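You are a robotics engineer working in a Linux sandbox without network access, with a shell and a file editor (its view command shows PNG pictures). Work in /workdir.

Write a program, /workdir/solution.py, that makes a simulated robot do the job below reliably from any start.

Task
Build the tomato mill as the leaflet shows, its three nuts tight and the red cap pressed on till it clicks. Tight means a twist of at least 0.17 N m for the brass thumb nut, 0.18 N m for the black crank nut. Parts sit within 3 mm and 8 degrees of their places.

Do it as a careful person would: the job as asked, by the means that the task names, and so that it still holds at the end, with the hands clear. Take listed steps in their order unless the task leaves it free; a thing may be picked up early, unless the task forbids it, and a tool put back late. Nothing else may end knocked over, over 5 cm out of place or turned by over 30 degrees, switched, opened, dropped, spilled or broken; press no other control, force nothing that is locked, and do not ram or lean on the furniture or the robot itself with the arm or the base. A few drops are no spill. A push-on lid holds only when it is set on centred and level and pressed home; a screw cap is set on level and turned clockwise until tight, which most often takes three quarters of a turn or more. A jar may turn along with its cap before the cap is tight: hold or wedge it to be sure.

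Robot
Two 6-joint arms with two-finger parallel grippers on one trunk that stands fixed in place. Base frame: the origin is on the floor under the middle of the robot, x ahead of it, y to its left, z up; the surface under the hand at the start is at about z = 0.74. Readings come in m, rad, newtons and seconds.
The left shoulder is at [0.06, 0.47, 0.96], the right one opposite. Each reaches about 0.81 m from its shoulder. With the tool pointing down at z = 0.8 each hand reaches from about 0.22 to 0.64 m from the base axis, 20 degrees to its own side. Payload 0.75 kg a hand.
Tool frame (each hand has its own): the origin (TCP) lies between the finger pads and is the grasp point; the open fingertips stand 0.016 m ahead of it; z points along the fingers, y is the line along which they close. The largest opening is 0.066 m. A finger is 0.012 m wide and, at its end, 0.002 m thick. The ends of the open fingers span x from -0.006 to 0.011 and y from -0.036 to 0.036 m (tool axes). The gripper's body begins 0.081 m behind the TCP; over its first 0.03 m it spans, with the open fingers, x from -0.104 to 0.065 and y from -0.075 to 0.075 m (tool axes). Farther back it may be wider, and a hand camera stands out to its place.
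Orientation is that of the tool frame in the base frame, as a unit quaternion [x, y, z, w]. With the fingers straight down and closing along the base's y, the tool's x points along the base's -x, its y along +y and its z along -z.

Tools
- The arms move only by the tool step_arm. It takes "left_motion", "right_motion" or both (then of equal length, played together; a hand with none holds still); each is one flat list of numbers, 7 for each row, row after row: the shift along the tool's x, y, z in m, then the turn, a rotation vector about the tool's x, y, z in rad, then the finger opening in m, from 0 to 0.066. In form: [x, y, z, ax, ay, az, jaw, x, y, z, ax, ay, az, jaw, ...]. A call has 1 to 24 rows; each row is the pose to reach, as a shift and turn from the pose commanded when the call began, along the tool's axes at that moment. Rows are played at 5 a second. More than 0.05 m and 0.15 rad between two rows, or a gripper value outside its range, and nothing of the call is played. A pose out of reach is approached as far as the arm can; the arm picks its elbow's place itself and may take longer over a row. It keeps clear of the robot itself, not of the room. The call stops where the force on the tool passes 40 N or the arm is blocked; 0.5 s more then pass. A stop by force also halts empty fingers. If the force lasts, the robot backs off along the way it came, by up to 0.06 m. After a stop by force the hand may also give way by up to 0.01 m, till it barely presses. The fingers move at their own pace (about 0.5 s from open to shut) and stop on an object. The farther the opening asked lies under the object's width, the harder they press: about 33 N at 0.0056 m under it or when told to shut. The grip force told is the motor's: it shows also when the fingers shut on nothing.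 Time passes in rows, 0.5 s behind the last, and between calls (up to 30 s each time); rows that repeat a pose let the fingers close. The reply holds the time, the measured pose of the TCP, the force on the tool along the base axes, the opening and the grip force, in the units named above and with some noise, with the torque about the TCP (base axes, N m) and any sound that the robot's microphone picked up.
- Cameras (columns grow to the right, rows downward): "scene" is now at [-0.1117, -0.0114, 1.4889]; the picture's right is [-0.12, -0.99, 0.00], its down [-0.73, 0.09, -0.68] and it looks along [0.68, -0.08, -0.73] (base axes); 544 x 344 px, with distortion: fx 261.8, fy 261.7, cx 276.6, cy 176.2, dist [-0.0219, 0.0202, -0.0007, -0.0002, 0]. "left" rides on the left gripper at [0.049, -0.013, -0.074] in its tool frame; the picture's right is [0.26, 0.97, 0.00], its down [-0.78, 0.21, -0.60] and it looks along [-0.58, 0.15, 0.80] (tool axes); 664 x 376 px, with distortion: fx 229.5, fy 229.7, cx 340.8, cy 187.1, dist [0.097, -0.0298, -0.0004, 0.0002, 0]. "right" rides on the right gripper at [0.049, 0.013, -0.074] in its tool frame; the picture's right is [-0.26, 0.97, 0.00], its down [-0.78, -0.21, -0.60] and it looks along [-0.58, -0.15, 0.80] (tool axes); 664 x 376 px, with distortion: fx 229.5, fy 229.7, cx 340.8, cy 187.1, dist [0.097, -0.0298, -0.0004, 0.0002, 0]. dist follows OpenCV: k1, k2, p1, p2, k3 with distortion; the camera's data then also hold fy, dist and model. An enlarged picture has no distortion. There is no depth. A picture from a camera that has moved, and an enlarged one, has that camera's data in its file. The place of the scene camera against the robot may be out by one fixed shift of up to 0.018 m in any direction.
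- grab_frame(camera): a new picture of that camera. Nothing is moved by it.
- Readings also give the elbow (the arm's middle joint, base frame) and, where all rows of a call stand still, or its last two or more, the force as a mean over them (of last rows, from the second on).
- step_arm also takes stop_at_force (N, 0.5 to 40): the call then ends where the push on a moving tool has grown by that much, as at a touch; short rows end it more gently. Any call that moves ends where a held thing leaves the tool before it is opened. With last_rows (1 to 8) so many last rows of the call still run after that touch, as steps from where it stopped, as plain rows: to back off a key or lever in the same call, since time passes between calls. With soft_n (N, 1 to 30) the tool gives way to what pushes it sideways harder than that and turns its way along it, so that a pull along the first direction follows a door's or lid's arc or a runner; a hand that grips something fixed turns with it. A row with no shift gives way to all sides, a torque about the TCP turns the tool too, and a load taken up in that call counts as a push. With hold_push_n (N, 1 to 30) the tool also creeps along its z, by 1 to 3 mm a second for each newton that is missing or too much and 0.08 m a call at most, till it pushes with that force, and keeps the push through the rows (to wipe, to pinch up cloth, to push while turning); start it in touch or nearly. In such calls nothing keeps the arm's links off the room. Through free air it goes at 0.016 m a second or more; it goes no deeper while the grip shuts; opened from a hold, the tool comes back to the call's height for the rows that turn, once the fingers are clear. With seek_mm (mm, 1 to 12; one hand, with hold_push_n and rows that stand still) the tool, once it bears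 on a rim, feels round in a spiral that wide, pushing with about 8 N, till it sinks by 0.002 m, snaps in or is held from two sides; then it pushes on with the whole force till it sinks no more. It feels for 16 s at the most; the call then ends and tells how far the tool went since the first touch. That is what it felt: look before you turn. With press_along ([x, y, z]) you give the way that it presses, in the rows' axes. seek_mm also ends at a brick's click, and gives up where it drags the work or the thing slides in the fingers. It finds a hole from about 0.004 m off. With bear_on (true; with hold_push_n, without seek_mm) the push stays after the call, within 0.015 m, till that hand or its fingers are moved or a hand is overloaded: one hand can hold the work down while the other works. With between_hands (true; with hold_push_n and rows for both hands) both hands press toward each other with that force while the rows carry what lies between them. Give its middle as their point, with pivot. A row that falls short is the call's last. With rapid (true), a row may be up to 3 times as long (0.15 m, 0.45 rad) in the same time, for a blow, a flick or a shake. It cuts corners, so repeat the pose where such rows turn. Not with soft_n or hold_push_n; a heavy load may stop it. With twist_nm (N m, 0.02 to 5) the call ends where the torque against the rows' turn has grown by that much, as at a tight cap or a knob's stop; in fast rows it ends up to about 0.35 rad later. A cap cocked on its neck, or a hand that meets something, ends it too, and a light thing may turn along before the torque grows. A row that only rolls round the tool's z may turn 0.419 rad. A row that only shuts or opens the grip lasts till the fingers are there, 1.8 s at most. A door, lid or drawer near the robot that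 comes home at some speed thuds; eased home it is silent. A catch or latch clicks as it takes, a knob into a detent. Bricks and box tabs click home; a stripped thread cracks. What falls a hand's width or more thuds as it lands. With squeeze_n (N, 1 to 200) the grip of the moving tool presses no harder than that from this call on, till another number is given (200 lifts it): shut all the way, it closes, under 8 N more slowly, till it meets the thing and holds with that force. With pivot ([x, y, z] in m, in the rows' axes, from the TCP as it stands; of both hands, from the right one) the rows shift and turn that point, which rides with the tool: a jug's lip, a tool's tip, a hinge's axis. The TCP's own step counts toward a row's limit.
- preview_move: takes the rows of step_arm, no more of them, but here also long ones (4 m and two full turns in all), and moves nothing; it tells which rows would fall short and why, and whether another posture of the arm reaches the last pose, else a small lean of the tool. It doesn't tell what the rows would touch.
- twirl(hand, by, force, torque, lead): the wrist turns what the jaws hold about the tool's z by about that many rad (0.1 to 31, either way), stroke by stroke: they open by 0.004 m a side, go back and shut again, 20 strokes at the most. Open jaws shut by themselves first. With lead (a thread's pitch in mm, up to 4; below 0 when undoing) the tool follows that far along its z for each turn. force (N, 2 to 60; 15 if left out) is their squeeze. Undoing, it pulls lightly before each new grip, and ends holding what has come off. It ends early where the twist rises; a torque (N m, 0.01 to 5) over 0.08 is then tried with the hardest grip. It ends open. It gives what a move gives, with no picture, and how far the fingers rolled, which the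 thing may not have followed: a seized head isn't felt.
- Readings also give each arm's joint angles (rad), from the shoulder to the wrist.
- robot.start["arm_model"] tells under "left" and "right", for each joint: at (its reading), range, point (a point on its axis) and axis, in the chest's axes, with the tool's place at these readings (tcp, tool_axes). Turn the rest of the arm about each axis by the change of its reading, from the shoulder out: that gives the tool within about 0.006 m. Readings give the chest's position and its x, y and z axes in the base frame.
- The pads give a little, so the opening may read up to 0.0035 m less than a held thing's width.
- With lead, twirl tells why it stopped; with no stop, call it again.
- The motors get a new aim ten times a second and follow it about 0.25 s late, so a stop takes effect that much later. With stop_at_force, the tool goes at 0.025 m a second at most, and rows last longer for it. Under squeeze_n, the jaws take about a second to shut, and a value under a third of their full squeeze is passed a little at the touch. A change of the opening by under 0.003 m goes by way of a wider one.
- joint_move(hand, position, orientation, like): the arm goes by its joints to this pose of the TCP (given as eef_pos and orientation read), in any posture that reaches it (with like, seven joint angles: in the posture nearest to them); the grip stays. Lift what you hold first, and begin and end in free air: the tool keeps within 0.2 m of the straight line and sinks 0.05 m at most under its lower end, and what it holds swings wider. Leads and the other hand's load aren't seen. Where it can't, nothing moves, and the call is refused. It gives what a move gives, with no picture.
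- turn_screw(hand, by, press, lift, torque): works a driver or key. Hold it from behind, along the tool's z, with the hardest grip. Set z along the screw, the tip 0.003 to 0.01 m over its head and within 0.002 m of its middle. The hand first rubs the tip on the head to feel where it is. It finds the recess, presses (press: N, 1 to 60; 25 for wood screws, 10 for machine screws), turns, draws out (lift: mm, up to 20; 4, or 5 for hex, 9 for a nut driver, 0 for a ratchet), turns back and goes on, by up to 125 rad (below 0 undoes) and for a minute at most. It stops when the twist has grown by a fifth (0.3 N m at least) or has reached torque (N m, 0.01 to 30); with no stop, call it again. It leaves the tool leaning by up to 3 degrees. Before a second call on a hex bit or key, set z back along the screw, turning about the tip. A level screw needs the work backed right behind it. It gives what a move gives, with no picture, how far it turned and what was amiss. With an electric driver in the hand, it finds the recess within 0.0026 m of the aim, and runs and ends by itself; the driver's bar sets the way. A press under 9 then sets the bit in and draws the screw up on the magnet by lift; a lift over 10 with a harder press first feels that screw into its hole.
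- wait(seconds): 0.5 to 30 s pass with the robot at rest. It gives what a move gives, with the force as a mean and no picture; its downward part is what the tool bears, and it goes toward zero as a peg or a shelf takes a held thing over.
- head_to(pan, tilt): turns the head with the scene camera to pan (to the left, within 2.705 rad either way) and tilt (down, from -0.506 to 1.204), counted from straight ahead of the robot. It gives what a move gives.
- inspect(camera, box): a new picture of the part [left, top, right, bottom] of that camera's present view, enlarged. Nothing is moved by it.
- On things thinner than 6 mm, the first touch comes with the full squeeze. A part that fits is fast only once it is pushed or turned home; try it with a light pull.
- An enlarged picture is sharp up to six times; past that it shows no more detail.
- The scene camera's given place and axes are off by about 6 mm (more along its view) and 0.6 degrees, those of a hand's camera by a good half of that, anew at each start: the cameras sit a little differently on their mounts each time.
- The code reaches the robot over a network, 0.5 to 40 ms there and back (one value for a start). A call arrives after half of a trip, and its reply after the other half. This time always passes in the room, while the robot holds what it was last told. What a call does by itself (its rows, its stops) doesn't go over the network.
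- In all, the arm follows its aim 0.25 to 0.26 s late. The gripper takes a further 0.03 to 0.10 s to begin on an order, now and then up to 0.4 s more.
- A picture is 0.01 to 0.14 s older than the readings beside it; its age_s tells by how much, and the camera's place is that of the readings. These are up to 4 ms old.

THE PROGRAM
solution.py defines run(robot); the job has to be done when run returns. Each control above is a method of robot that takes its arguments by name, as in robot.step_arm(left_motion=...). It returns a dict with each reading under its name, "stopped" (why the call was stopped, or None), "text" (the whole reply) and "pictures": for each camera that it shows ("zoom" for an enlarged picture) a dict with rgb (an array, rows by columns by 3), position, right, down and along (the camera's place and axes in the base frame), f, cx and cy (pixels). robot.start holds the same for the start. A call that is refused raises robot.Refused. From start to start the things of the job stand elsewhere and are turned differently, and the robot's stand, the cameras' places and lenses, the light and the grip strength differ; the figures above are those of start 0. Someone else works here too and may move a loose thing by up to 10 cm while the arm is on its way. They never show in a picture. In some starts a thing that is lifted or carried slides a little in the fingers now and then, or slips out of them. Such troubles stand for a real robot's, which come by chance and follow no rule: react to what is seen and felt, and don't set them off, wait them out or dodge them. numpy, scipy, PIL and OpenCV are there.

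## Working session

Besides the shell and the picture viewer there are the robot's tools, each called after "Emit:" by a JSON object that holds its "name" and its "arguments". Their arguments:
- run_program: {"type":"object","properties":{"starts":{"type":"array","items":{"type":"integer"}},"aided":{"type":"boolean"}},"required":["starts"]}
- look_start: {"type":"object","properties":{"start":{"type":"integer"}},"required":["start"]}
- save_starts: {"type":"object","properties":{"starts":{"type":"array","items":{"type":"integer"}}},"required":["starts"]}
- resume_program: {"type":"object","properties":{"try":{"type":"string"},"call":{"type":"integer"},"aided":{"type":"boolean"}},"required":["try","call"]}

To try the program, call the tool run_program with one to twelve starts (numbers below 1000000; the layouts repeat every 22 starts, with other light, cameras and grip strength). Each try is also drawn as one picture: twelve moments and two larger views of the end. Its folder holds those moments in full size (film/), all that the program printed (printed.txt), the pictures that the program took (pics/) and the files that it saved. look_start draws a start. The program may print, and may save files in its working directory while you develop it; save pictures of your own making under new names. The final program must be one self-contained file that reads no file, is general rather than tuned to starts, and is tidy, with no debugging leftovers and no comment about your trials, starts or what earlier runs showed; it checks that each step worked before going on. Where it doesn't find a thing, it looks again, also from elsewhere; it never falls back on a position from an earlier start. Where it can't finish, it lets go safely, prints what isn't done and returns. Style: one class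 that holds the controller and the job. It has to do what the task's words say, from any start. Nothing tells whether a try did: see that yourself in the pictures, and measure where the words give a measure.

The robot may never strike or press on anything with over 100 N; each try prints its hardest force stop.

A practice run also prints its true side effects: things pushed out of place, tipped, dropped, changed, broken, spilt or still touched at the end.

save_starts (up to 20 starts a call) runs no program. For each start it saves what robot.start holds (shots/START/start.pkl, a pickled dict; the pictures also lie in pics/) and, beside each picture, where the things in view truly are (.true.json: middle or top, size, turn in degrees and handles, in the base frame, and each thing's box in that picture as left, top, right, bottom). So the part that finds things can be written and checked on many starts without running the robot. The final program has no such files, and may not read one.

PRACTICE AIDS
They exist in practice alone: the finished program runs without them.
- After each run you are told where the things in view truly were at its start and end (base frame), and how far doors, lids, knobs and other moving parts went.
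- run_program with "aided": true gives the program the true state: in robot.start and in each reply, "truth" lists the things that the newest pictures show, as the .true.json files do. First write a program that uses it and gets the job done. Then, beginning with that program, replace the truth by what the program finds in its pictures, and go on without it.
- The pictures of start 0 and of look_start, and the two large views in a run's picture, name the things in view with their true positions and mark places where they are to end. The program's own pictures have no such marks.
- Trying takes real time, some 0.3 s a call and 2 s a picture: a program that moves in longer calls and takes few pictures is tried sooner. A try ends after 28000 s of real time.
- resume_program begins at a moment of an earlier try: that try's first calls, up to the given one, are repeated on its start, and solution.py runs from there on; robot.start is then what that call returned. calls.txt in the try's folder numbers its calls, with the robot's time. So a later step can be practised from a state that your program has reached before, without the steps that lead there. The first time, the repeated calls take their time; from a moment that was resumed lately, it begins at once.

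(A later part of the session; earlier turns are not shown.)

```bash
cd /workdir; ls; ls dev runs; wc -l dev/*.py; cat dev/kin.py dev/drv.py
```

```text
dev
mont.py
pics
runs
shots
solution.py
start0
v
dev:
006_start0.pkl
006_start10.pkl
006_start3.pkl
006_start8.pkl
007_start16.pkl
007_start18.pkl
__pycache__
ba.py
dims.json
drv.py
kin.py
logs.py
shapes.py
t1.py
t2.py
t3.py
t4.py
t5.py
t6.py
t7.py
vis.py

runs:
002_start1
003_start0
004_start0
005_start0
006_start0
006_start10
006_start3
006_start8
007_start16
007_start18
008_start0
008_start5
   46 dev/ba.py
   48 dev/drv.py
   52 dev/kin.py
   11 dev/logs.py
  105 dev/shapes.py
   14 dev/t1.py
   31 dev/t2.py
   44 dev/t3.py
   11 dev/t4.py
   42 dev/t5.py
   37 dev/t6.py
   20 dev/t7.py
  252 dev/vis.py
  713 total
import numpy as np
from scipy.spatial.transform import Rotation
SIDE={'left':-1.0,'right':1.0}
def rot_z(a):
    c,s=np.cos(a),np.sin(a); return np.array([[c,-s,0],[s,c,0],[0,0,1.]])
def rot_y(a):
    c,s=np.cos(a),np.sin(a); return np.array([[c,0,s],[0,1.,0],[-s,0,c]])
def rot_x(a):
    c,s=np.cos(a),np.sin(a); return np.array([[1.,0,0],[0,c,-s],[0,s,c]])
def rot(v): return Rotation.from_rotvec(np.array(v,float)).as_matrix()
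def rotvec(R): return Rotation.from_matrix(R).as_rotvec()
def pose(R=None,p=(0,0,0)):
    T=np.eye(4)
    if R is not None: T[:3,:3]=R
    T[:3,3]=p; return T
def inv(T): return pose(T[:3,:3].T,-T[:3,:3].T@T[:3,3])
def wrap(a): return (a+np.pi)%(2*np.pi)-np.pi
UP=(0.05955,0.3); FORE=0.3; HAND=0.1997
LU=np.hypot(*UP); AU=np.arctan2(*UP)
def shoulder(h): return np.array([0.06,-0.47*SIDE[h],0.96])
def chain(h,q):
    s=SIDE[h]; S=shoulder(h)
    R1=rot_z(s*q[0]); E=S+R1@rot_y(q[1])@[UP[0],0,UP[1]]
    R3=R1@rot_y(q[1]+q[2]); W=E+R3[:,2]*FORE
    R4=R3@rot_z(s*q[3]); R5=R4@rot_y(q[4]); R=R5@rot_z(s*q[5])
    axes=np.array([[0,0,s],R1[:,1],R1[:,1],s*R3[:,2],R4[:,1],s*R[:,2]])
    return pose(R,W+R[:,2]*HAND),axes,np.array([S,S,E,W,W,W])
def fk(h,q): return chain(h,q)[0]
def jac(h,q):
    T,a,p=chain(h,q)
    return np.vstack([np.cross(a,T[:3,3]-p).T,a.T])
def ik(h,T,roll=0.):
    s=SIDE[h]; W=T[:3,3]-T[:3,2]*HAND-shoulder(h)
    d=np.linalg.norm(W); c=(d*d-LU*LU-FORE*FORE)/(2*LU*FORE)
    if abs(c)>1: return None
    b=np.arccos(c); a1=np.arctan2(W[1],W[0])
    q2=np.arctan2(np.hypot(W[0],W[1]),W[2])-np.arctan2(FORE*np.sin(b),LU+FORE*c)-AU
    q3=b+AU
    M=(rot_z(a1)@rot_y(q2+q3)).T@T[:3,:3]
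    q7=s*np.arctan2(M[2,1],-M[2,0])
    return np.array([s*a1,q2,q3,s*np.arctan2(M[1,2],M[0,2]),np.arccos(np.clip(M[2,2],-1,1)),roll+wrap(q7-roll)])
def read_pose(r,h): return pose(Rotation.from_quat(r[h+'_orientation']).as_matrix(),r[h+'_eef_pos'])
def read_q(r,h): return np.delete(np.array(r[h+'_joint angles']),2)
def tool(h,p,tilt=0.,roll=0.,az=None):
    """tool leaning outward by tilt (about heading az), rolled about own z"""
    S=shoulder(h)
    if az is None: az=np.arctan2(p[1]-S[1],p[0]-S[0])
    return pose(rot_z(az)@rot_y(np.pi-tilt)@rot_z(roll),p)
def twist(A,B): return np.r_[B[:3,3]-A[:3,3],rotvec(B[:3,:3]@A[:3,:3].T)]
def best_q(r,h):
    q=read_q(r,h); W=np.array([6,6,6,1,1,1.]); J=jac(h,q)*W[:,None]
    return q+np.linalg.solve(J.T@J+np.eye(6),J.T@(W*twist(fk(h,q),read_pose(r,h))))
import numpy as np, pickle, time
from kin import *
class Drv:
    def __init__(s,robot):
        s.robot=robot; s.r=robot.start; s.q={h:read_q(s.r,h) for h in SIDE}; s.jaw={h:0.066 for h in SIDE}; s.log=[]; s.n=0
    def rec(s,r,tag):
        s.r=r; s.log.append(dict(tag=tag,cmd={h:s.q[h].copy() for h in SIDE},r={k:v for k,v in r.items() if k not in('pictures','text')})); s.n+=1
        return r
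    def jm(s,h,T):
        q=ik(h,T); T=fk(h,q)
        r=s.robot.joint_move(hand=h,position=T[:3,3].tolist(),orientation=Rotation.from_matrix(T[:3,:3]).as_quat().tolist(),like=np.insert(q,2,0).tolist())
        s.q[h]=q; return s.rec(r,'jm')
    def rows(s,h,qs,tag='rows',**k):
        for i in range(0,len(qs),24):
            T0=inv(fk(h,s.q[h])); rows=[]
            for q in qs[i:i+24]:
                D=T0@fk(h,q); rows+=[*D[:3,3],*rotvec(D[:3,:3]),s.jaw[h]]
            r=s.robot.step_arm(**{h+'_motion':[float(x) for x in rows]},**k); s.q[h]=np.array(q); s.rec(r,tag)
            if r['stopped']: print('STOP',r['stopped']); break
        return r
    def line(s,h,T,step=0.04,hold=0,**k):
        T0=fk(h,s.q[h]); w=rotvec(T0[:3,:3].T@T[:3,:3]); d=T[:3,3]-T0[:3,3]
        n=int(max(1,np.ceil(np.linalg.norm(d)/step),np.ceil(np.linalg.norm(w)/0.13)))
        qs=[];q=s.q[h]
        for i in range(1,n+1):
            q=ik(h,pose(T0[:3,:3]@rot(w*i/n),T0[:3,3]+d*i/n),q[5]); qs.append(q)
        return s.rows(h,qs+[q]*hold,**k)
    def joint(s,h,q1,hold=0,**k):
        q0=s.q[h]; n=1
        while True:
            qs=[q0+(q1-q0)*i/n for i in range(n+1)]; Ts=[fk(h,q) for q in qs]
            if all(np.linalg.norm(a[:3,3]-b[:3,3])<0.045 and np.linalg.norm(rotvec(a[:3,:3].T@b[:3,:3]))<0.14 for a,b in zip(Ts,Ts[1:])): break
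            n+=1
        return s.rows(h,qs[1:]+[q1]*hold,**k)
    def pic(s,cam,box=None,tag=''):
        if box is None: box=[0,0,664,376] if cam!='scene' else [0,0,544,344]
        r=s.robot.inspect(camera=cam,box=[int(round(b)) for b in box]); s.n+=1
        p=r['pictures']['zoom']
        s.log.append(dict(tag='pic',name=tag,cam=cam,n=s.n,box=box,pic={k:v for k,v in p.items() if k!='rgb'},truth=r.get('truth')))
        return p
    def zoom(s,cam,p,P,rad,tag=''):
        W,H=(664,376) if cam!='scene' else (544,344)
        b=s.robot.start['pictures'][cam]
        d=np.array(P)-p['position']; z=d@p['along']; u,v=b['cx']+b['f']*(d@p['right'])/z,b['cy']+b['f']*(d@p['down'])/z
        hh=min(H/2,max(H/12,b['f']*rad/z)); w=hh*W/H
        u=np.clip(u,w,W-w); v=np.clip(v,hh,H-hh)
        return s.pic(cam,[u-w,v-hh,u+w,v+hh],tag)
    def save(s): pickle.dump(s.log,open('log.pkl','wb'))
```

```bash
cd /workdir; cat dev/vis.py dev/shapes.py; cat dev/dims.json
```

```text
import cv2
import numpy as np
from scipy.spatial import ConvexHull
from kin import *
MM = 0.001

def apply(T, P):
    return np.asarray(P) @ T[:3, :3].T + T[:3, 3]

def unit(v):
    return v / (np.linalg.norm(v, axis=-1, keepdims=True) + 1e-12)

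class Shape:
    """A rigid part as cone surfaces, convex blocks and visible edges. Built in mm, kept in m."""
    STEP = 0.25

    def __init__(self):
        self.cones = np.zeros((0, 6))
        self.outlined = np.zeros(0, bool)
        self.blocks = []
        self.curves = []

    def curve(self, points, closed=False):
        P = np.array(points, float)
        if closed:
            P = np.vstack([P, P[:1]])
        run = np.r_[0, np.cumsum(np.linalg.norm(np.diff(P, axis=0), axis=1))]
        self.curves.append((P * MM, run * MM))
        return self

    def circle(self, r, z, at=(0, 0)):
        a = np.linspace(0, 2 * np.pi, 96, endpoint=False)
        return self.curve(np.c_[at[0] + r * np.cos(a), at[1] + r * np.sin(a), np.full(96, z)], True)

    def lathe(self, profile, at=(0, 0), rims=(), sides=()):
        """A body of revolution; rims: corners that show as circles; sides: stretches with an outline."""
        cones = [[*at, *a, *b] for a, b in zip(profile, profile[1:])]
        self.cones = np.vstack([self.cones, np.array(cones) * MM])
        self.outlined = np.r_[self.outlined, [i in sides for i in range(len(cones))]]
        for i in rims:
            self.circle(*profile[i], at)
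        return self

    def block(self, corners):
        planes = ConvexHull(np.array(corners, float) * MM).equations
        self.blocks.append(np.unique(planes.round(7), axis=0))
        return self

    def prism(self, outline, z0, z1, uprights=False, foot=True):
        low, top = (np.c_[outline, np.full(len(outline), z)] for z in (z0, z1))
        self.block(np.vstack([low, top])).curve(top, True)
        if foot:
            self.curve(low, True)
        if uprights:
            for ends in zip(low, top):
                self.curve(ends)
        return self

    def edges(self, eye, spacing):
        """Points and tangents of the edges and outlines, for an eye in the part's frame."""
        curves = list(self.curves)
        for x, y, r0, z0, r1, z1 in self.cones[self.outlined]:
            dx, dy = eye[0] - x, eye[1] - y
            c = (r0 + (r1 - r0) * (eye[2] - z0) / (z1 - z0)) / (np.hypot(dx, dy) + 1e-9)
            if abs(c) < 0.97:
                for a in np.arctan2(dy, dx) + np.arccos(c) * np.array([1, -1]):
                    ends = np.array([[x + r * np.cos(a), y + r * np.sin(a), z] for r, z in ((r0, z0), (r1, z1))])
                    curves.append((ends, np.array([0, np.hypot(r1 - r0, z1 - z0)])))
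        points, tangents = [], []
        for P, run in curves:
            n = max(int(run[-1] / spacing), 8 if len(P) > 40 else 1)
            at = (np.arange(n) + 0.5) * run[-1] / n
            i = np.searchsorted(run, at) - 1
            t = unit(P[i + 1] - P[i])
            points.append(P[i] + t * (at - run[i])[:, None])
            tangents.append(t)
        return np.vstack(points), np.vstack(tangents)

    def hides(self, P, eye, slack=0.0002):
        """Which of the points P the part hides from the eye; a slack below 0 swells the blocks."""
        D = eye - P
        near = 0.0008 / np.linalg.norm(D, axis=1)
        hidden = np.zeros(len(P), bool)
        with np.errstate(divide='ignore', invalid='ignore'):
            for x, y, r0, z0, r1, z1 in self.cones:
                px, py = P[:, 0] - x, P[:, 1] - y
                if z0 == z1:
                    t = (z0 - P[:, 2]) / D[:, 2]
                    r = np.hypot(px + t * D[:, 0], py + t * D[:, 1])
                    hidden |= (t > near) & (t < 1) & (r > min(r0, r1)) & (r < max(r0, r1))
                    continue
                k = (r1 - r0) / (z1 - z0)
                r, dr = r0 - 0.00005 + k * (P[:, 2] - z0), k * D[:, 2]
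                a = D[:, 0] ** 2 + D[:, 1] ** 2 - dr ** 2
                b = px * D[:, 0] + py * D[:, 1] - r * dr
                root = np.sqrt(b * b - a * (px * px + py * py - r * r))
                for t in ((-b - root) / a, (-b + root) / a):
                    z = P[:, 2] + t * D[:, 2]
                    hidden |= (t > near) & (t < 1) & (z > min(z0, z1)) & (z < max(z0, z1))
            for planes in self.blocks:
                rate = D @ planes[:, :3].T
                t = -(P @ planes[:, :3].T + planes[:, 3] + slack) / rate
                enter = np.where(rate < 0, t, 0).max(axis=1)
                leave = np.where(rate >= 0, t, 1).min(axis=1)
                hidden |= (np.maximum(enter, 0) < np.minimum(leave, 1))
        return hidden

def rounded(x0, x1, half, r):
    corners = [(x1 - r, half - r), (x0 + r, half - r), (x0 + r, r - half), (x1 - r, r - half)]
    return np.array([(x + r * np.cos(a), y + r * np.sin(a)) for i, (x, y) in enumerate(corners)
                     for a in np.linspace(0, np.pi / 2, 7) + i * np.pi / 2])

def oblong(x0, x1, half):
    return np.array([(x1, half), (x0, half), (x0, -half), (x1, -half)], float)

class Picture:
    """An undistorted picture; eye is the camera's pose in the frame that parts are given in."""

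    def __init__(self, rgb, f, cx, cy, eye):
        self.rgb, self.f, self.centre, self.eye = rgb, f, np.array([cx, cy]), eye
        self.size = np.array(rgb.shape[1::-1])
        image = cv2.GaussianBlur(rgb.astype(np.float32), (0, 0), 0.8)
        log = np.log(image + 14)
        grey = log.mean(axis=2, keepdims=True)
        self.image = grey + 2.0 * cv2.GaussianBlur(log - grey, (0, 0), 0.7)
        self.smaller = None

    def halved(self):
        if self.smaller is None:
            self.smaller = Picture(cv2.pyrDown(self.rgb), self.f / 2, *self.centre / 2, self.eye)
        self.smaller.eye = self.eye
        return self.smaller

    def project(self, P):
        C = apply(inv(self.eye), P)
        return self.centre + self.f * C[..., :2] / np.maximum(C[..., 2:], 1e-4), C[..., 2]

    def on_plane(self, uv, z):
        ray = np.r_[(np.asarray(uv) - self.centre) / self.f, 1.0] @ self.eye[:3, :3].T
        return self.eye[:3, 3] + ray * (z - self.eye[2, 3]) / ray[2]

    def outline(self, parts, screens=(), pixels=5.0, margin=3):
        """Visible edge points of (shape, pose) pairs: in space, in the picture, and their normals there."""
        eye = self.eye[:3, 3]
        found = []
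        for shape, T in parts:
            local = apply(inv(T), eye)
            depth = min(np.linalg.norm(curve[0][0] - local) for curve in shape.curves)
            P, t = shape.edges(local, pixels * max(depth, 0.05) / self.f)
            found.append((apply(T, P), t @ T[:3, :3].T))
        P, t = (np.vstack(x) for x in zip(*found))
        uv, depth = self.project(P)
        keep = (depth > 0.02) & np.all((uv > margin) & (uv < self.size - 1 - margin), axis=1)
        P, t, uv, depth = P[keep], t[keep], uv[keep], depth[keep]
        along = (self.project(P + 1e-4 * t)[0] - uv) * depth[:, None] / (1e-4 * self.f)
        keep = np.linalg.norm(along, axis=1) > 0.25
        for group, slack in ((parts, 0.0002), (screens, -0.001)):
            for shape, T in group:
                back = inv(T)
                keep[keep] = ~shape.hides(apply(back, P[keep]), apply(back, eye), slack)
        return P[keep], uv[keep], unit(along[keep])[:, ::-1] * [1, -1]

    def steps_across(self, uv, normal, reach):
        """Strength and sub-pixel offset of the edges that lie along each normal within reach."""
        s = np.arange(-reach - 2, reach + 3)
        side = normal[:, ::-1] * [1, -1]
        line = uv[:, None] + s[:, None] * normal[:, None]
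        profile = sum(cv2.remap(self.image, (line + k * side[:, None]).astype(np.float32), None, cv2.INTER_LINEAR,
                                borderMode=cv2.BORDER_REPLICATE) for k in (-1.5, 0, 1.5)) / 3
        g = np.linalg.norm(profile[:, 2:] - profile[:, :-2], axis=2)
        a, b, c = g[:, :-2], g[:, 1:-1], g[:, 2:]
        peak = (b > a) & (b >= c)
        offset = s[2:-2] + np.where(peak, 0.5 * (a - c) / np.minimum(a - 2 * b + c, -1e-9), 0)
        strength = np.maximum(b - 0.035, 0)
        return np.where(peak, strength / (strength + 0.1), 0), offset

    def direction_field(self):
        """Edge directions as doubled angles, saturating with contrast."""
        gx, gy = (cv2.Sobel(self.image, cv2.CV_32F, i, 1 - i, scale=0.25) for i in (1, 0))
        xx, yy, xy = (gx * gx).sum(2), (gy * gy).sum(2), (gx * gy).sum(2)
        return np.dstack([xx - yy, 2 * xy]) / (xx + yy + 0.15 ** 2)[..., None]

def nudged(T, x, pivot):
    """T shifted by x[:3] and turned by x[3:] about the pivot."""
    R = rot(x[3:])
    return pose(R, pivot + x[:3] - R @ pivot) @ T

def fit(pictures, parts, pivot, prior, screens=(), reaches=(6, 4, 3, 2), start=None):
    """Moves the parts as one body till their edges meet the pictures' edges.

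    The move is a shift and a turn about the pivot, with the covariance prior.
    Returns the move, its information from the pictures, and the share of edges that were met."""
    x = np.zeros(6) if start is None else np.array(start, float)
    stiff = np.linalg.inv(prior)
    info, share = np.zeros((6, 6)), 0.0
    for reach in reaches:
        rows, strengths, offsets = [], [], []
        moved = [(shape, nudged(T, x, pivot)) for shape, T in parts]
        for picture in pictures:
            spread = 1
            while reach > 6 * spread:
                picture, spread = picture.halved(), 2 * spread
            P, uv, normal = picture.outline(moved, screens)
            if len(P) < 4:
                continue
            C = apply(inv(picture.eye), P)
            grad = np.c_[normal, -(normal * C[:, :2]).sum(1) / C[:, 2]] * (picture.f / C[:, 2:])
            grad = grad @ picture.eye[:3, :3].T
            rows.append(np.c_[grad, np.cross(P - pivot - x[:3], grad)])
            strength, offset = picture.steps_across(uv, normal, 7)
            strengths.append(strength)
            offsets.append(offset)
        if not rows:
            return x, info, 0.0
        J, strength, offset = np.vstack(rows), np.vstack(strengths), np.vstack(offsets)
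        step, each = np.zeros(6), np.arange(len(J))
        for width in reach / spread * np.array([1.0, 0.8, 0.6, 0.5, 0.5]):
            miss = offset - (J @ step)[:, None]
            score = strength * np.exp(-0.5 * (miss / width) ** 2)
            best = score.argmax(axis=1)
            weight = score[each, best] / (1 + (miss[each, best] / width) ** 2) / (4 * width ** 2)
            info = J.T @ (J * weight[:, None])
            step = np.linalg.solve(info + stiff, J.T @ (weight * offset[each, best]) - stiff @ x)
        x = np.r_[x[:3] + step[:3], rotvec(rot(step[3:]) @ rot(x[3:]))]
        share = float(np.mean((np.abs(miss[each, best]) < 1.2) & (strength[each, best] > 0.2)))
    return x, info, share

def slide(picture, parts, reach, screens=(), count=3):
    """The best shifts, in pixels and at most reach, of the parts' outline over the picture."""
    _, uv, _ = picture.outline(parts, margin=-reach)
    if len(uv) < 4:
        return []
    scale = 1
    while np.ptp(uv, axis=0).max() / scale > 130 and scale < 4:
        picture, scale = picture.halved(), 2 * scale
    reach = int(reach / scale) + 1
    _, uv, normal = picture.outline(parts, screens, pixels=2.5, margin=-reach // 2)
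    if len(uv) < 4:
        return []
    pad = 2 * reach + 2
    field = np.pad(cv2.GaussianBlur(picture.direction_field(), (0, 0), 1.0), ((pad, pad), (pad, pad), (0, 0)))
    cell = np.round(uv).astype(int)
    low = cell.min(axis=0)
    template = np.zeros((*(np.ptp(cell, axis=0) + 1)[::-1], 2), np.float32)
    np.add.at(template, (cell[:, 1] - low[1], cell[:, 0] - low[0]),
              np.c_[normal[:, 0] ** 2 - normal[:, 1] ** 2, 2 * normal[:, 0] * normal[:, 1]] / len(uv))
    u, v = low + pad - reach
    window = field[v:v + template.shape[0] + 2 * reach, u:u + template.shape[1] + 2 * reach]
    score = cv2.matchTemplate(window, template, cv2.TM_CCORR)
    v, u = np.nonzero(score >= cv2.dilate(score, np.ones((5, 5), np.uint8)))
    order = np.argsort(-score[v, u])[:count]
    return [(score[v[i], u[i]], (np.array([u[i], v[i]]) - reach) * scale) for i in order]
from vis import *
D0=dict(
 st_l=115,st_w=60,st_r=18,st_h=10,st_ro=41,st_ri=37.5,st_rh=15,st_px=94,st_pr=8,st_ph=135,st_sh=158,
 bw_r=60,bw_ri=57,bw_h=52,bw_b=31,bw_bz=5,
 hp_r=74,hp_ri=71.5,hp_h=66,hp_lo=48,hp_li=42,hp_lz=3,hp_tx=106,hp_tw=14,hp_hx=94,hp_hr=4,hp_tz=66,
 sv_r=47,sv_t=2,sv_hr=8,sv_h=20,sv_ho=4.5,sv_hi=3.5,
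 ro_hr=11,ro_h0=20,ro_h1=30,ro_sr=5.5,ro_sh=70,ro_q=4,ro_qh=80,ro_h=92,ro_br=43,ro_by0=-7,ro_by1=7,ro_bz=26,ro_bi=10,
 br_l=106,br_w=12,br_h=10,br_hx=94,br_hr=4,br_c=6.5,
 cr_x0=-10,cr_x1=69,cr_w=10,cr_r=7,cr_h=10,cr_q=4.3,cr_px=60,cr_pr=4.5,cr_ph=46,cr_tr=3,cr_th=55,
 gr_r=13,gr_e=10,gr_h=36,gr_i=5.5,gr_m=12.2,
 bn_r=12.5,bn_t=11.3,bn_h=13,bn_i=3.2,bn_z0=4,bn_z1=12,
 kn_r=14,kn_t=12.8,kn_h=14,kn_i=3.2,kn_z0=4,kn_z1=13,
 cp_r=9,cp_h=14,cp_t=8,cp_z=12.5)
import json,os
if os.path.exists('/workdir/dev/dims.json'): D0.update(json.load(open('/workdir/dev/dims.json')))
class NS:
    def __init__(s,d): s.__dict__.update(d)
def make(name,D=None):
    d=NS(D or D0); s=Shape()
    if name=='stand':
        s.prism(rounded(-d.st_l,d.st_l,d.st_w,d.st_r),0,d.st_h,foot=False)
        s.lathe([(d.st_ro,d.st_h),(d.st_rp,d.st_rh),(d.st_rj,d.st_rh),(d.st_ri,d.st_h)],rims=(0,1,2,3))
        for x in(-d.st_px,d.st_px):
            s.lathe([(d.st_pr,d.st_h),(d.st_pr,d.st_ph),(3,d.st_ph),(3,d.st_sh-1),(2,d.st_sh),(0,d.st_sh)],(x,0),rims=(1,4),sides=(0,2))
    if name=='bowl':
        s.lathe([(0,d.bw_bz),(d.bw_b,d.bw_bz),(48,22),(d.bw_ri,d.bw_h),(d.bw_r,d.bw_h),(52,22),(33,0)],rims=(1,3,4))
    if name=='hopper':
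        s.lathe([(d.hp_li,0),(d.hp_li,d.hp_lz),(d.hp_lo,d.hp_lz),(d.hp_lo,10),(d.hp_ri,d.hp_h),(d.hp_r,d.hp_h),(d.hp_lo+2.5,10),(d.hp_lo+2.5,0),(d.hp_li,0)],rims=(1,2,4,5),sides=(5,))
        for g in(1,-1):
            s.block([(g*x,y,z) for x in(72,d.hp_tx) for y in(-d.hp_tw,d.hp_tw) for z in(d.hp_tz-2.5,d.hp_tz)])
            s.curve([(g*74,d.hp_tw,d.hp_tz),(g*d.hp_tx,d.hp_tw,d.hp_tz),(g*d.hp_tx,-d.hp_tw,d.hp_tz),(g*74,-d.hp_tw,d.hp_tz)]).circle(d.hp_hr,d.hp_tz,(g*d.hp_hx,0))
    if name=='sieve':
        s.lathe([(d.sv_r,0),(d.sv_r,d.sv_t),(d.sv_hr,d.sv_t),(d.sv_hr,d.sv_h),(d.sv_ho,d.sv_h),(0,d.sv_h)],rims=(1,2,3,4),sides=(2,))
    if name=='rotor':
        s.lathe([(0,d.ro_h0),(d.ro_hr,d.ro_h0),(d.ro_hr,d.ro_h1),(d.ro_sr,d.ro_h1),(d.ro_sr,d.ro_sh),(0,d.ro_sh)],rims=(2,4),sides=(1,3))
        s.prism(oblong(-d.ro_q,d.ro_q,d.ro_q),d.ro_sh,d.ro_qh,True,foot=False)
        s.lathe([(3,d.ro_qh),(3,d.ro_h-1),(2,d.ro_h),(0,d.ro_h)],rims=(2,),sides=(0,))
        for k in range(4):
            A,B=(rot_z(k*np.pi/2+np.radians(t)).T for t in(d.ro_by0,d.ro_by1))
            low=np.array([(12,0,0),(d.ro_br,0,0)])@A; top=np.array([(12,.9,d.ro_bz),(d.ro_br,.9,d.ro_bz),(d.ro_br,-.9,d.ro_bz),(12,-.9,d.ro_bz)])@B
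            s.block(np.vstack([low,top])).curve(top).curve([low[1],top[1:3].mean(0)])
    if name=='bridge':
        s.prism(oblong(-d.br_l,d.br_l,d.br_w),0,d.br_h,True).circle(d.br_c,d.br_h)
        for x in(-d.br_hx,d.br_hx): s.circle(d.br_hr,d.br_h,(x,0))
    if name=='crank':
        s.prism(rounded(d.cr_x0,d.cr_x1,d.cr_w,d.cr_r),0,d.cr_h).curve(np.c_[oblong(-d.cr_q,d.cr_q,d.cr_q),[d.cr_h]*4],True)
        s.lathe([(d.cr_pr,d.cr_h),(d.cr_pr,d.cr_ph),(d.cr_tr,d.cr_ph),(d.cr_tr,d.cr_th-1),(d.cr_tr-1,d.cr_th),(0,d.cr_th)],(d.cr_px,0),rims=(0,1,4),sides=(0,2))
    if name=='grip':
        s.lathe([(0,0),(d.gr_e,0),(d.gr_m,9),(d.gr_r,18),(d.gr_m,27),(d.gr_e,d.gr_h),(d.gr_i,d.gr_h),(0,d.gr_h)],rims=(1,5,6),sides=(1,2,3,4))
    if name in('brass','black'):
        k='bn_' if name=='brass' else 'kn_'; r,t,h,i,z0,z1=(getattr(d,k+x) for x in('r','t','h','i','z0','z1'))
        s.lathe([(0,z0),(r,z0),(r,z1),(t,h),(i,h),(0,h)],rims=(1,3,4),sides=(1,))
    if name=='cap':
        s.lathe([(0,0),(d.cp_r,0),(d.cp_r,d.cp_z),(d.cp_t,d.cp_h),(0,d.cp_h)],rims=(1,2),sides=(1,))
    return s
NAMES={'tomato mill stand':'stand','sauce bowl':'bowl','mill hopper':'hopper','sieve disc':'sieve','mill rotor':'rotor','mill bridge':'bridge','mill crank':'crank','wooden grip':'grip','brass thumb nut':'brass','black crank nut':'black','red grip cap':'cap'}
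def truth_parts(things):
    out=[]
    for t in things:
        if t['name'] in NAMES:
            n=NAMES[t['name']]; T=pose(rot_z(np.radians(t['yaw'])),[*t['centre'][:2],0.74])
            if n=='crank': T=T@pose(None,[-0.0275,0,0])
            out.append((n,T))
    return out
def picture(e):
    from logs import rgb
    p=e['pic']; R=np.c_[p['right'],p['down'],p['along']]; U,_,V=np.linalg.svd(R)
    return Picture(rgb(e),p['f'],p['cx'],p['cy'],pose(U@V,p['position']))
def draw(pic,parts,screens=(),scale=2,crop=None,pixels=4):
    im=cv2.resize(pic.rgb[:,:,::-1],None,fx=scale,fy=scale,interpolation=cv2.INTER_CUBIC)
    P,uv,n=pic.outline(parts,screens,pixels)
    for p in (uv+0.5)*scale-0.5: cv2.circle(im,tuple(np.round(p*16).astype(int).tolist()),10,(255,255,0),-1,cv2.LINE_AA,4)
    if crop and len(uv):
        a=np.maximum((uv.min(0)-crop)*scale,0).astype(int); b=((uv.max(0)+crop)*scale).astype(int); im=im[a[1]:b[1],a[0]:b[0]]
    return im
def fitsize(im,w,h):
    k=min(w/im.shape[1],h/im.shape[0]); return cv2.resize(im,None,fx=k,fy=k,interpolation=cv2.INTER_AREA if k<1 else cv2.INTER_CUBIC)
def locate(pic,parts,pivot,prior,reach,screens=(),reaches=(6,4,3,2)):
    best=None
    for sc,sh in slide(pic,parts,reach,screens):
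        uv,z=pic.project(pivot); d=pic.eye[:3,:2]@sh*z/pic.f
        if prior[2,2]<1e-7:
            d=pic.on_plane(uv+sh,pivot[2])-pivot
        x,info,share=fit([pic],parts,pivot,prior,screens,reaches,np.r_[d,0,0,0])
        if best is None or share>best[2]: best=(x,info,share)
    return best
for k,v in dict(f_xa=-1,f_xb=9,f_t=1.5,f_xc=-12,f_xd=21,f_o=20,f_y=0,f_yb=0).items(): D0.setdefault(k,v)
def fingers(opening,D=None):
    d=NS(D or D0); s=Shape(); o=opening*500
    for g in(1,-1):
        f=lambda L:[(x,g*(o+y),z) for x,y,z in L]
        tip=[(d.f_xa,d.f_y,16),(d.f_xb,d.f_y,16),(d.f_xb,d.f_y+d.f_t,16),(d.f_xa,d.f_y+d.f_t,16)]
        base=[(d.f_xc,d.f_yb,-44),(d.f_xd,d.f_yb,-44),(d.f_xd,d.f_o,-44),(d.f_xc,d.f_o,-44)]
        tip,base=np.array(tip),np.array(base)
        s.block(f(np.vstack([tip,tip+(base-tip)*1.4])))
        s.block(f([(x,y,z) for x,z in[(21,-48),(28,-57),(30,-62),(29,-69),(20,-73)] for y in(0,30)]))
        s.curve(f([tip[0]+(base[0]-tip[0])*0.9,tip[0],tip[1],tip[2],tip[2]+(base[2]-tip[2])*0.7]))
    return s
def mount(h):
    s=SIDE[h]; along=unit(np.array([-0.5770,-0.1528*s,0.8023])); right=unit(np.array([-0.2558*s,0.9667,0])); right=unit(right-along*(right@along))
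    return pose(np.c_[right,np.cross(along,right),along],[0.0485,0.01285*s,-0.0734])
def start_picture(p):
    K=np.array([[p['f'],0,p['cx']],[0,p['fy'],p['cy']],[0,0,1]]); K2=K.copy(); K2[0,0]=K2[1,1]=p['f']*1.06
    R=np.c_[p['right'],p['down'],p['along']]; U,_,V=np.linalg.svd(R)
    return Picture(cv2.undistort(p['rgb'],K,np.array(p['dist']),None,K2),K2[0,0],p['cx'],p['cy'],pose(U@V,p['position']))
{"f_xa": -0.99, "f_xb": 8.59, "f_t": 1.67, "f_xc": -22.48, "f_xd": 20.76, "f_o": 27.75, "f_y": 0.18, "f_yb": 5.96, "ro_by0": 0.62, "ro_by1": 21.08, "ro_bz": 20.91, "ro_h1": 24.01, "ro_h0": 19.0, "ro_bi": 9.0, "cr_x0": -12, "cr_x1": 68.0, "cr_px": 58.29, "st_r": 24.88, "st_h": 12.66, "st_ro": 43.62, "st_ri": 37.9, "st_rh": 16.38, "st_px": 94, "st_pr": 7.41, "st_ph": 134.94, "bw_r": 61.0, "bw_ri": 57.57, "bw_h": 52, "bw_b": 32.13, "bw_bz": 4, "hp_ri": 70.46, "hp_lo": 48.14, "hp_li": 41.91, "hp_lz": 2.75, "hp_tx": 106.22, "hp_tw": 11.91, "hp_hx": 94, "hp_hr": 3.69, "sv_t": 2.02, "sv_hr": 7.98, "sv_h": 20, "sv_ho": 3.83, "sv_hi": 3.5, "ro_hr": 12.61, "ro_sr": 5.4, "ro_sh": 71.88, "ro_q": 3.41, "ro_qh": 79.8, "ro_br": 44.11, "br_w": 11.96, "br_h": 9.62, "br_hx": 94, "br_hr": 3.47, "br_c": 6.07, "cr_w": 10.06, "cr_r": 7.58, "cr_h": 8.82, "cr_q": 3.81, "cr_pr": 4.43, "cr_ph": 45.63, "cr_tr": 3.09, "cr_th": 54.89, "gr_r": 12.72, "gr_e": 9.95, "gr_h": 36.02, "gr_i": 5.84, "gr_m": 12.4, "bn_r": 12.43, "bn_t": 11.68, "bn_h": 13, "bn_i": 3.06, "bn_z0": 4.3, "bn_z1": 12.0, "kn_r": 13.73, "kn_t": 13.52, "kn_h": 14, "kn_i": 3.01, "kn_z0": 4.5, "kn_z1": 13.0, "cp_r": 8.67, "cp_h": 14.0, "cp_t": 8.0, "cp_z": 12.85, "st_l": 114.67, "st_w": 59.51, "hp_r": 73.83, "br_l": 106.15, "st_rj": 40.97, "st_rp": 41.89}
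```

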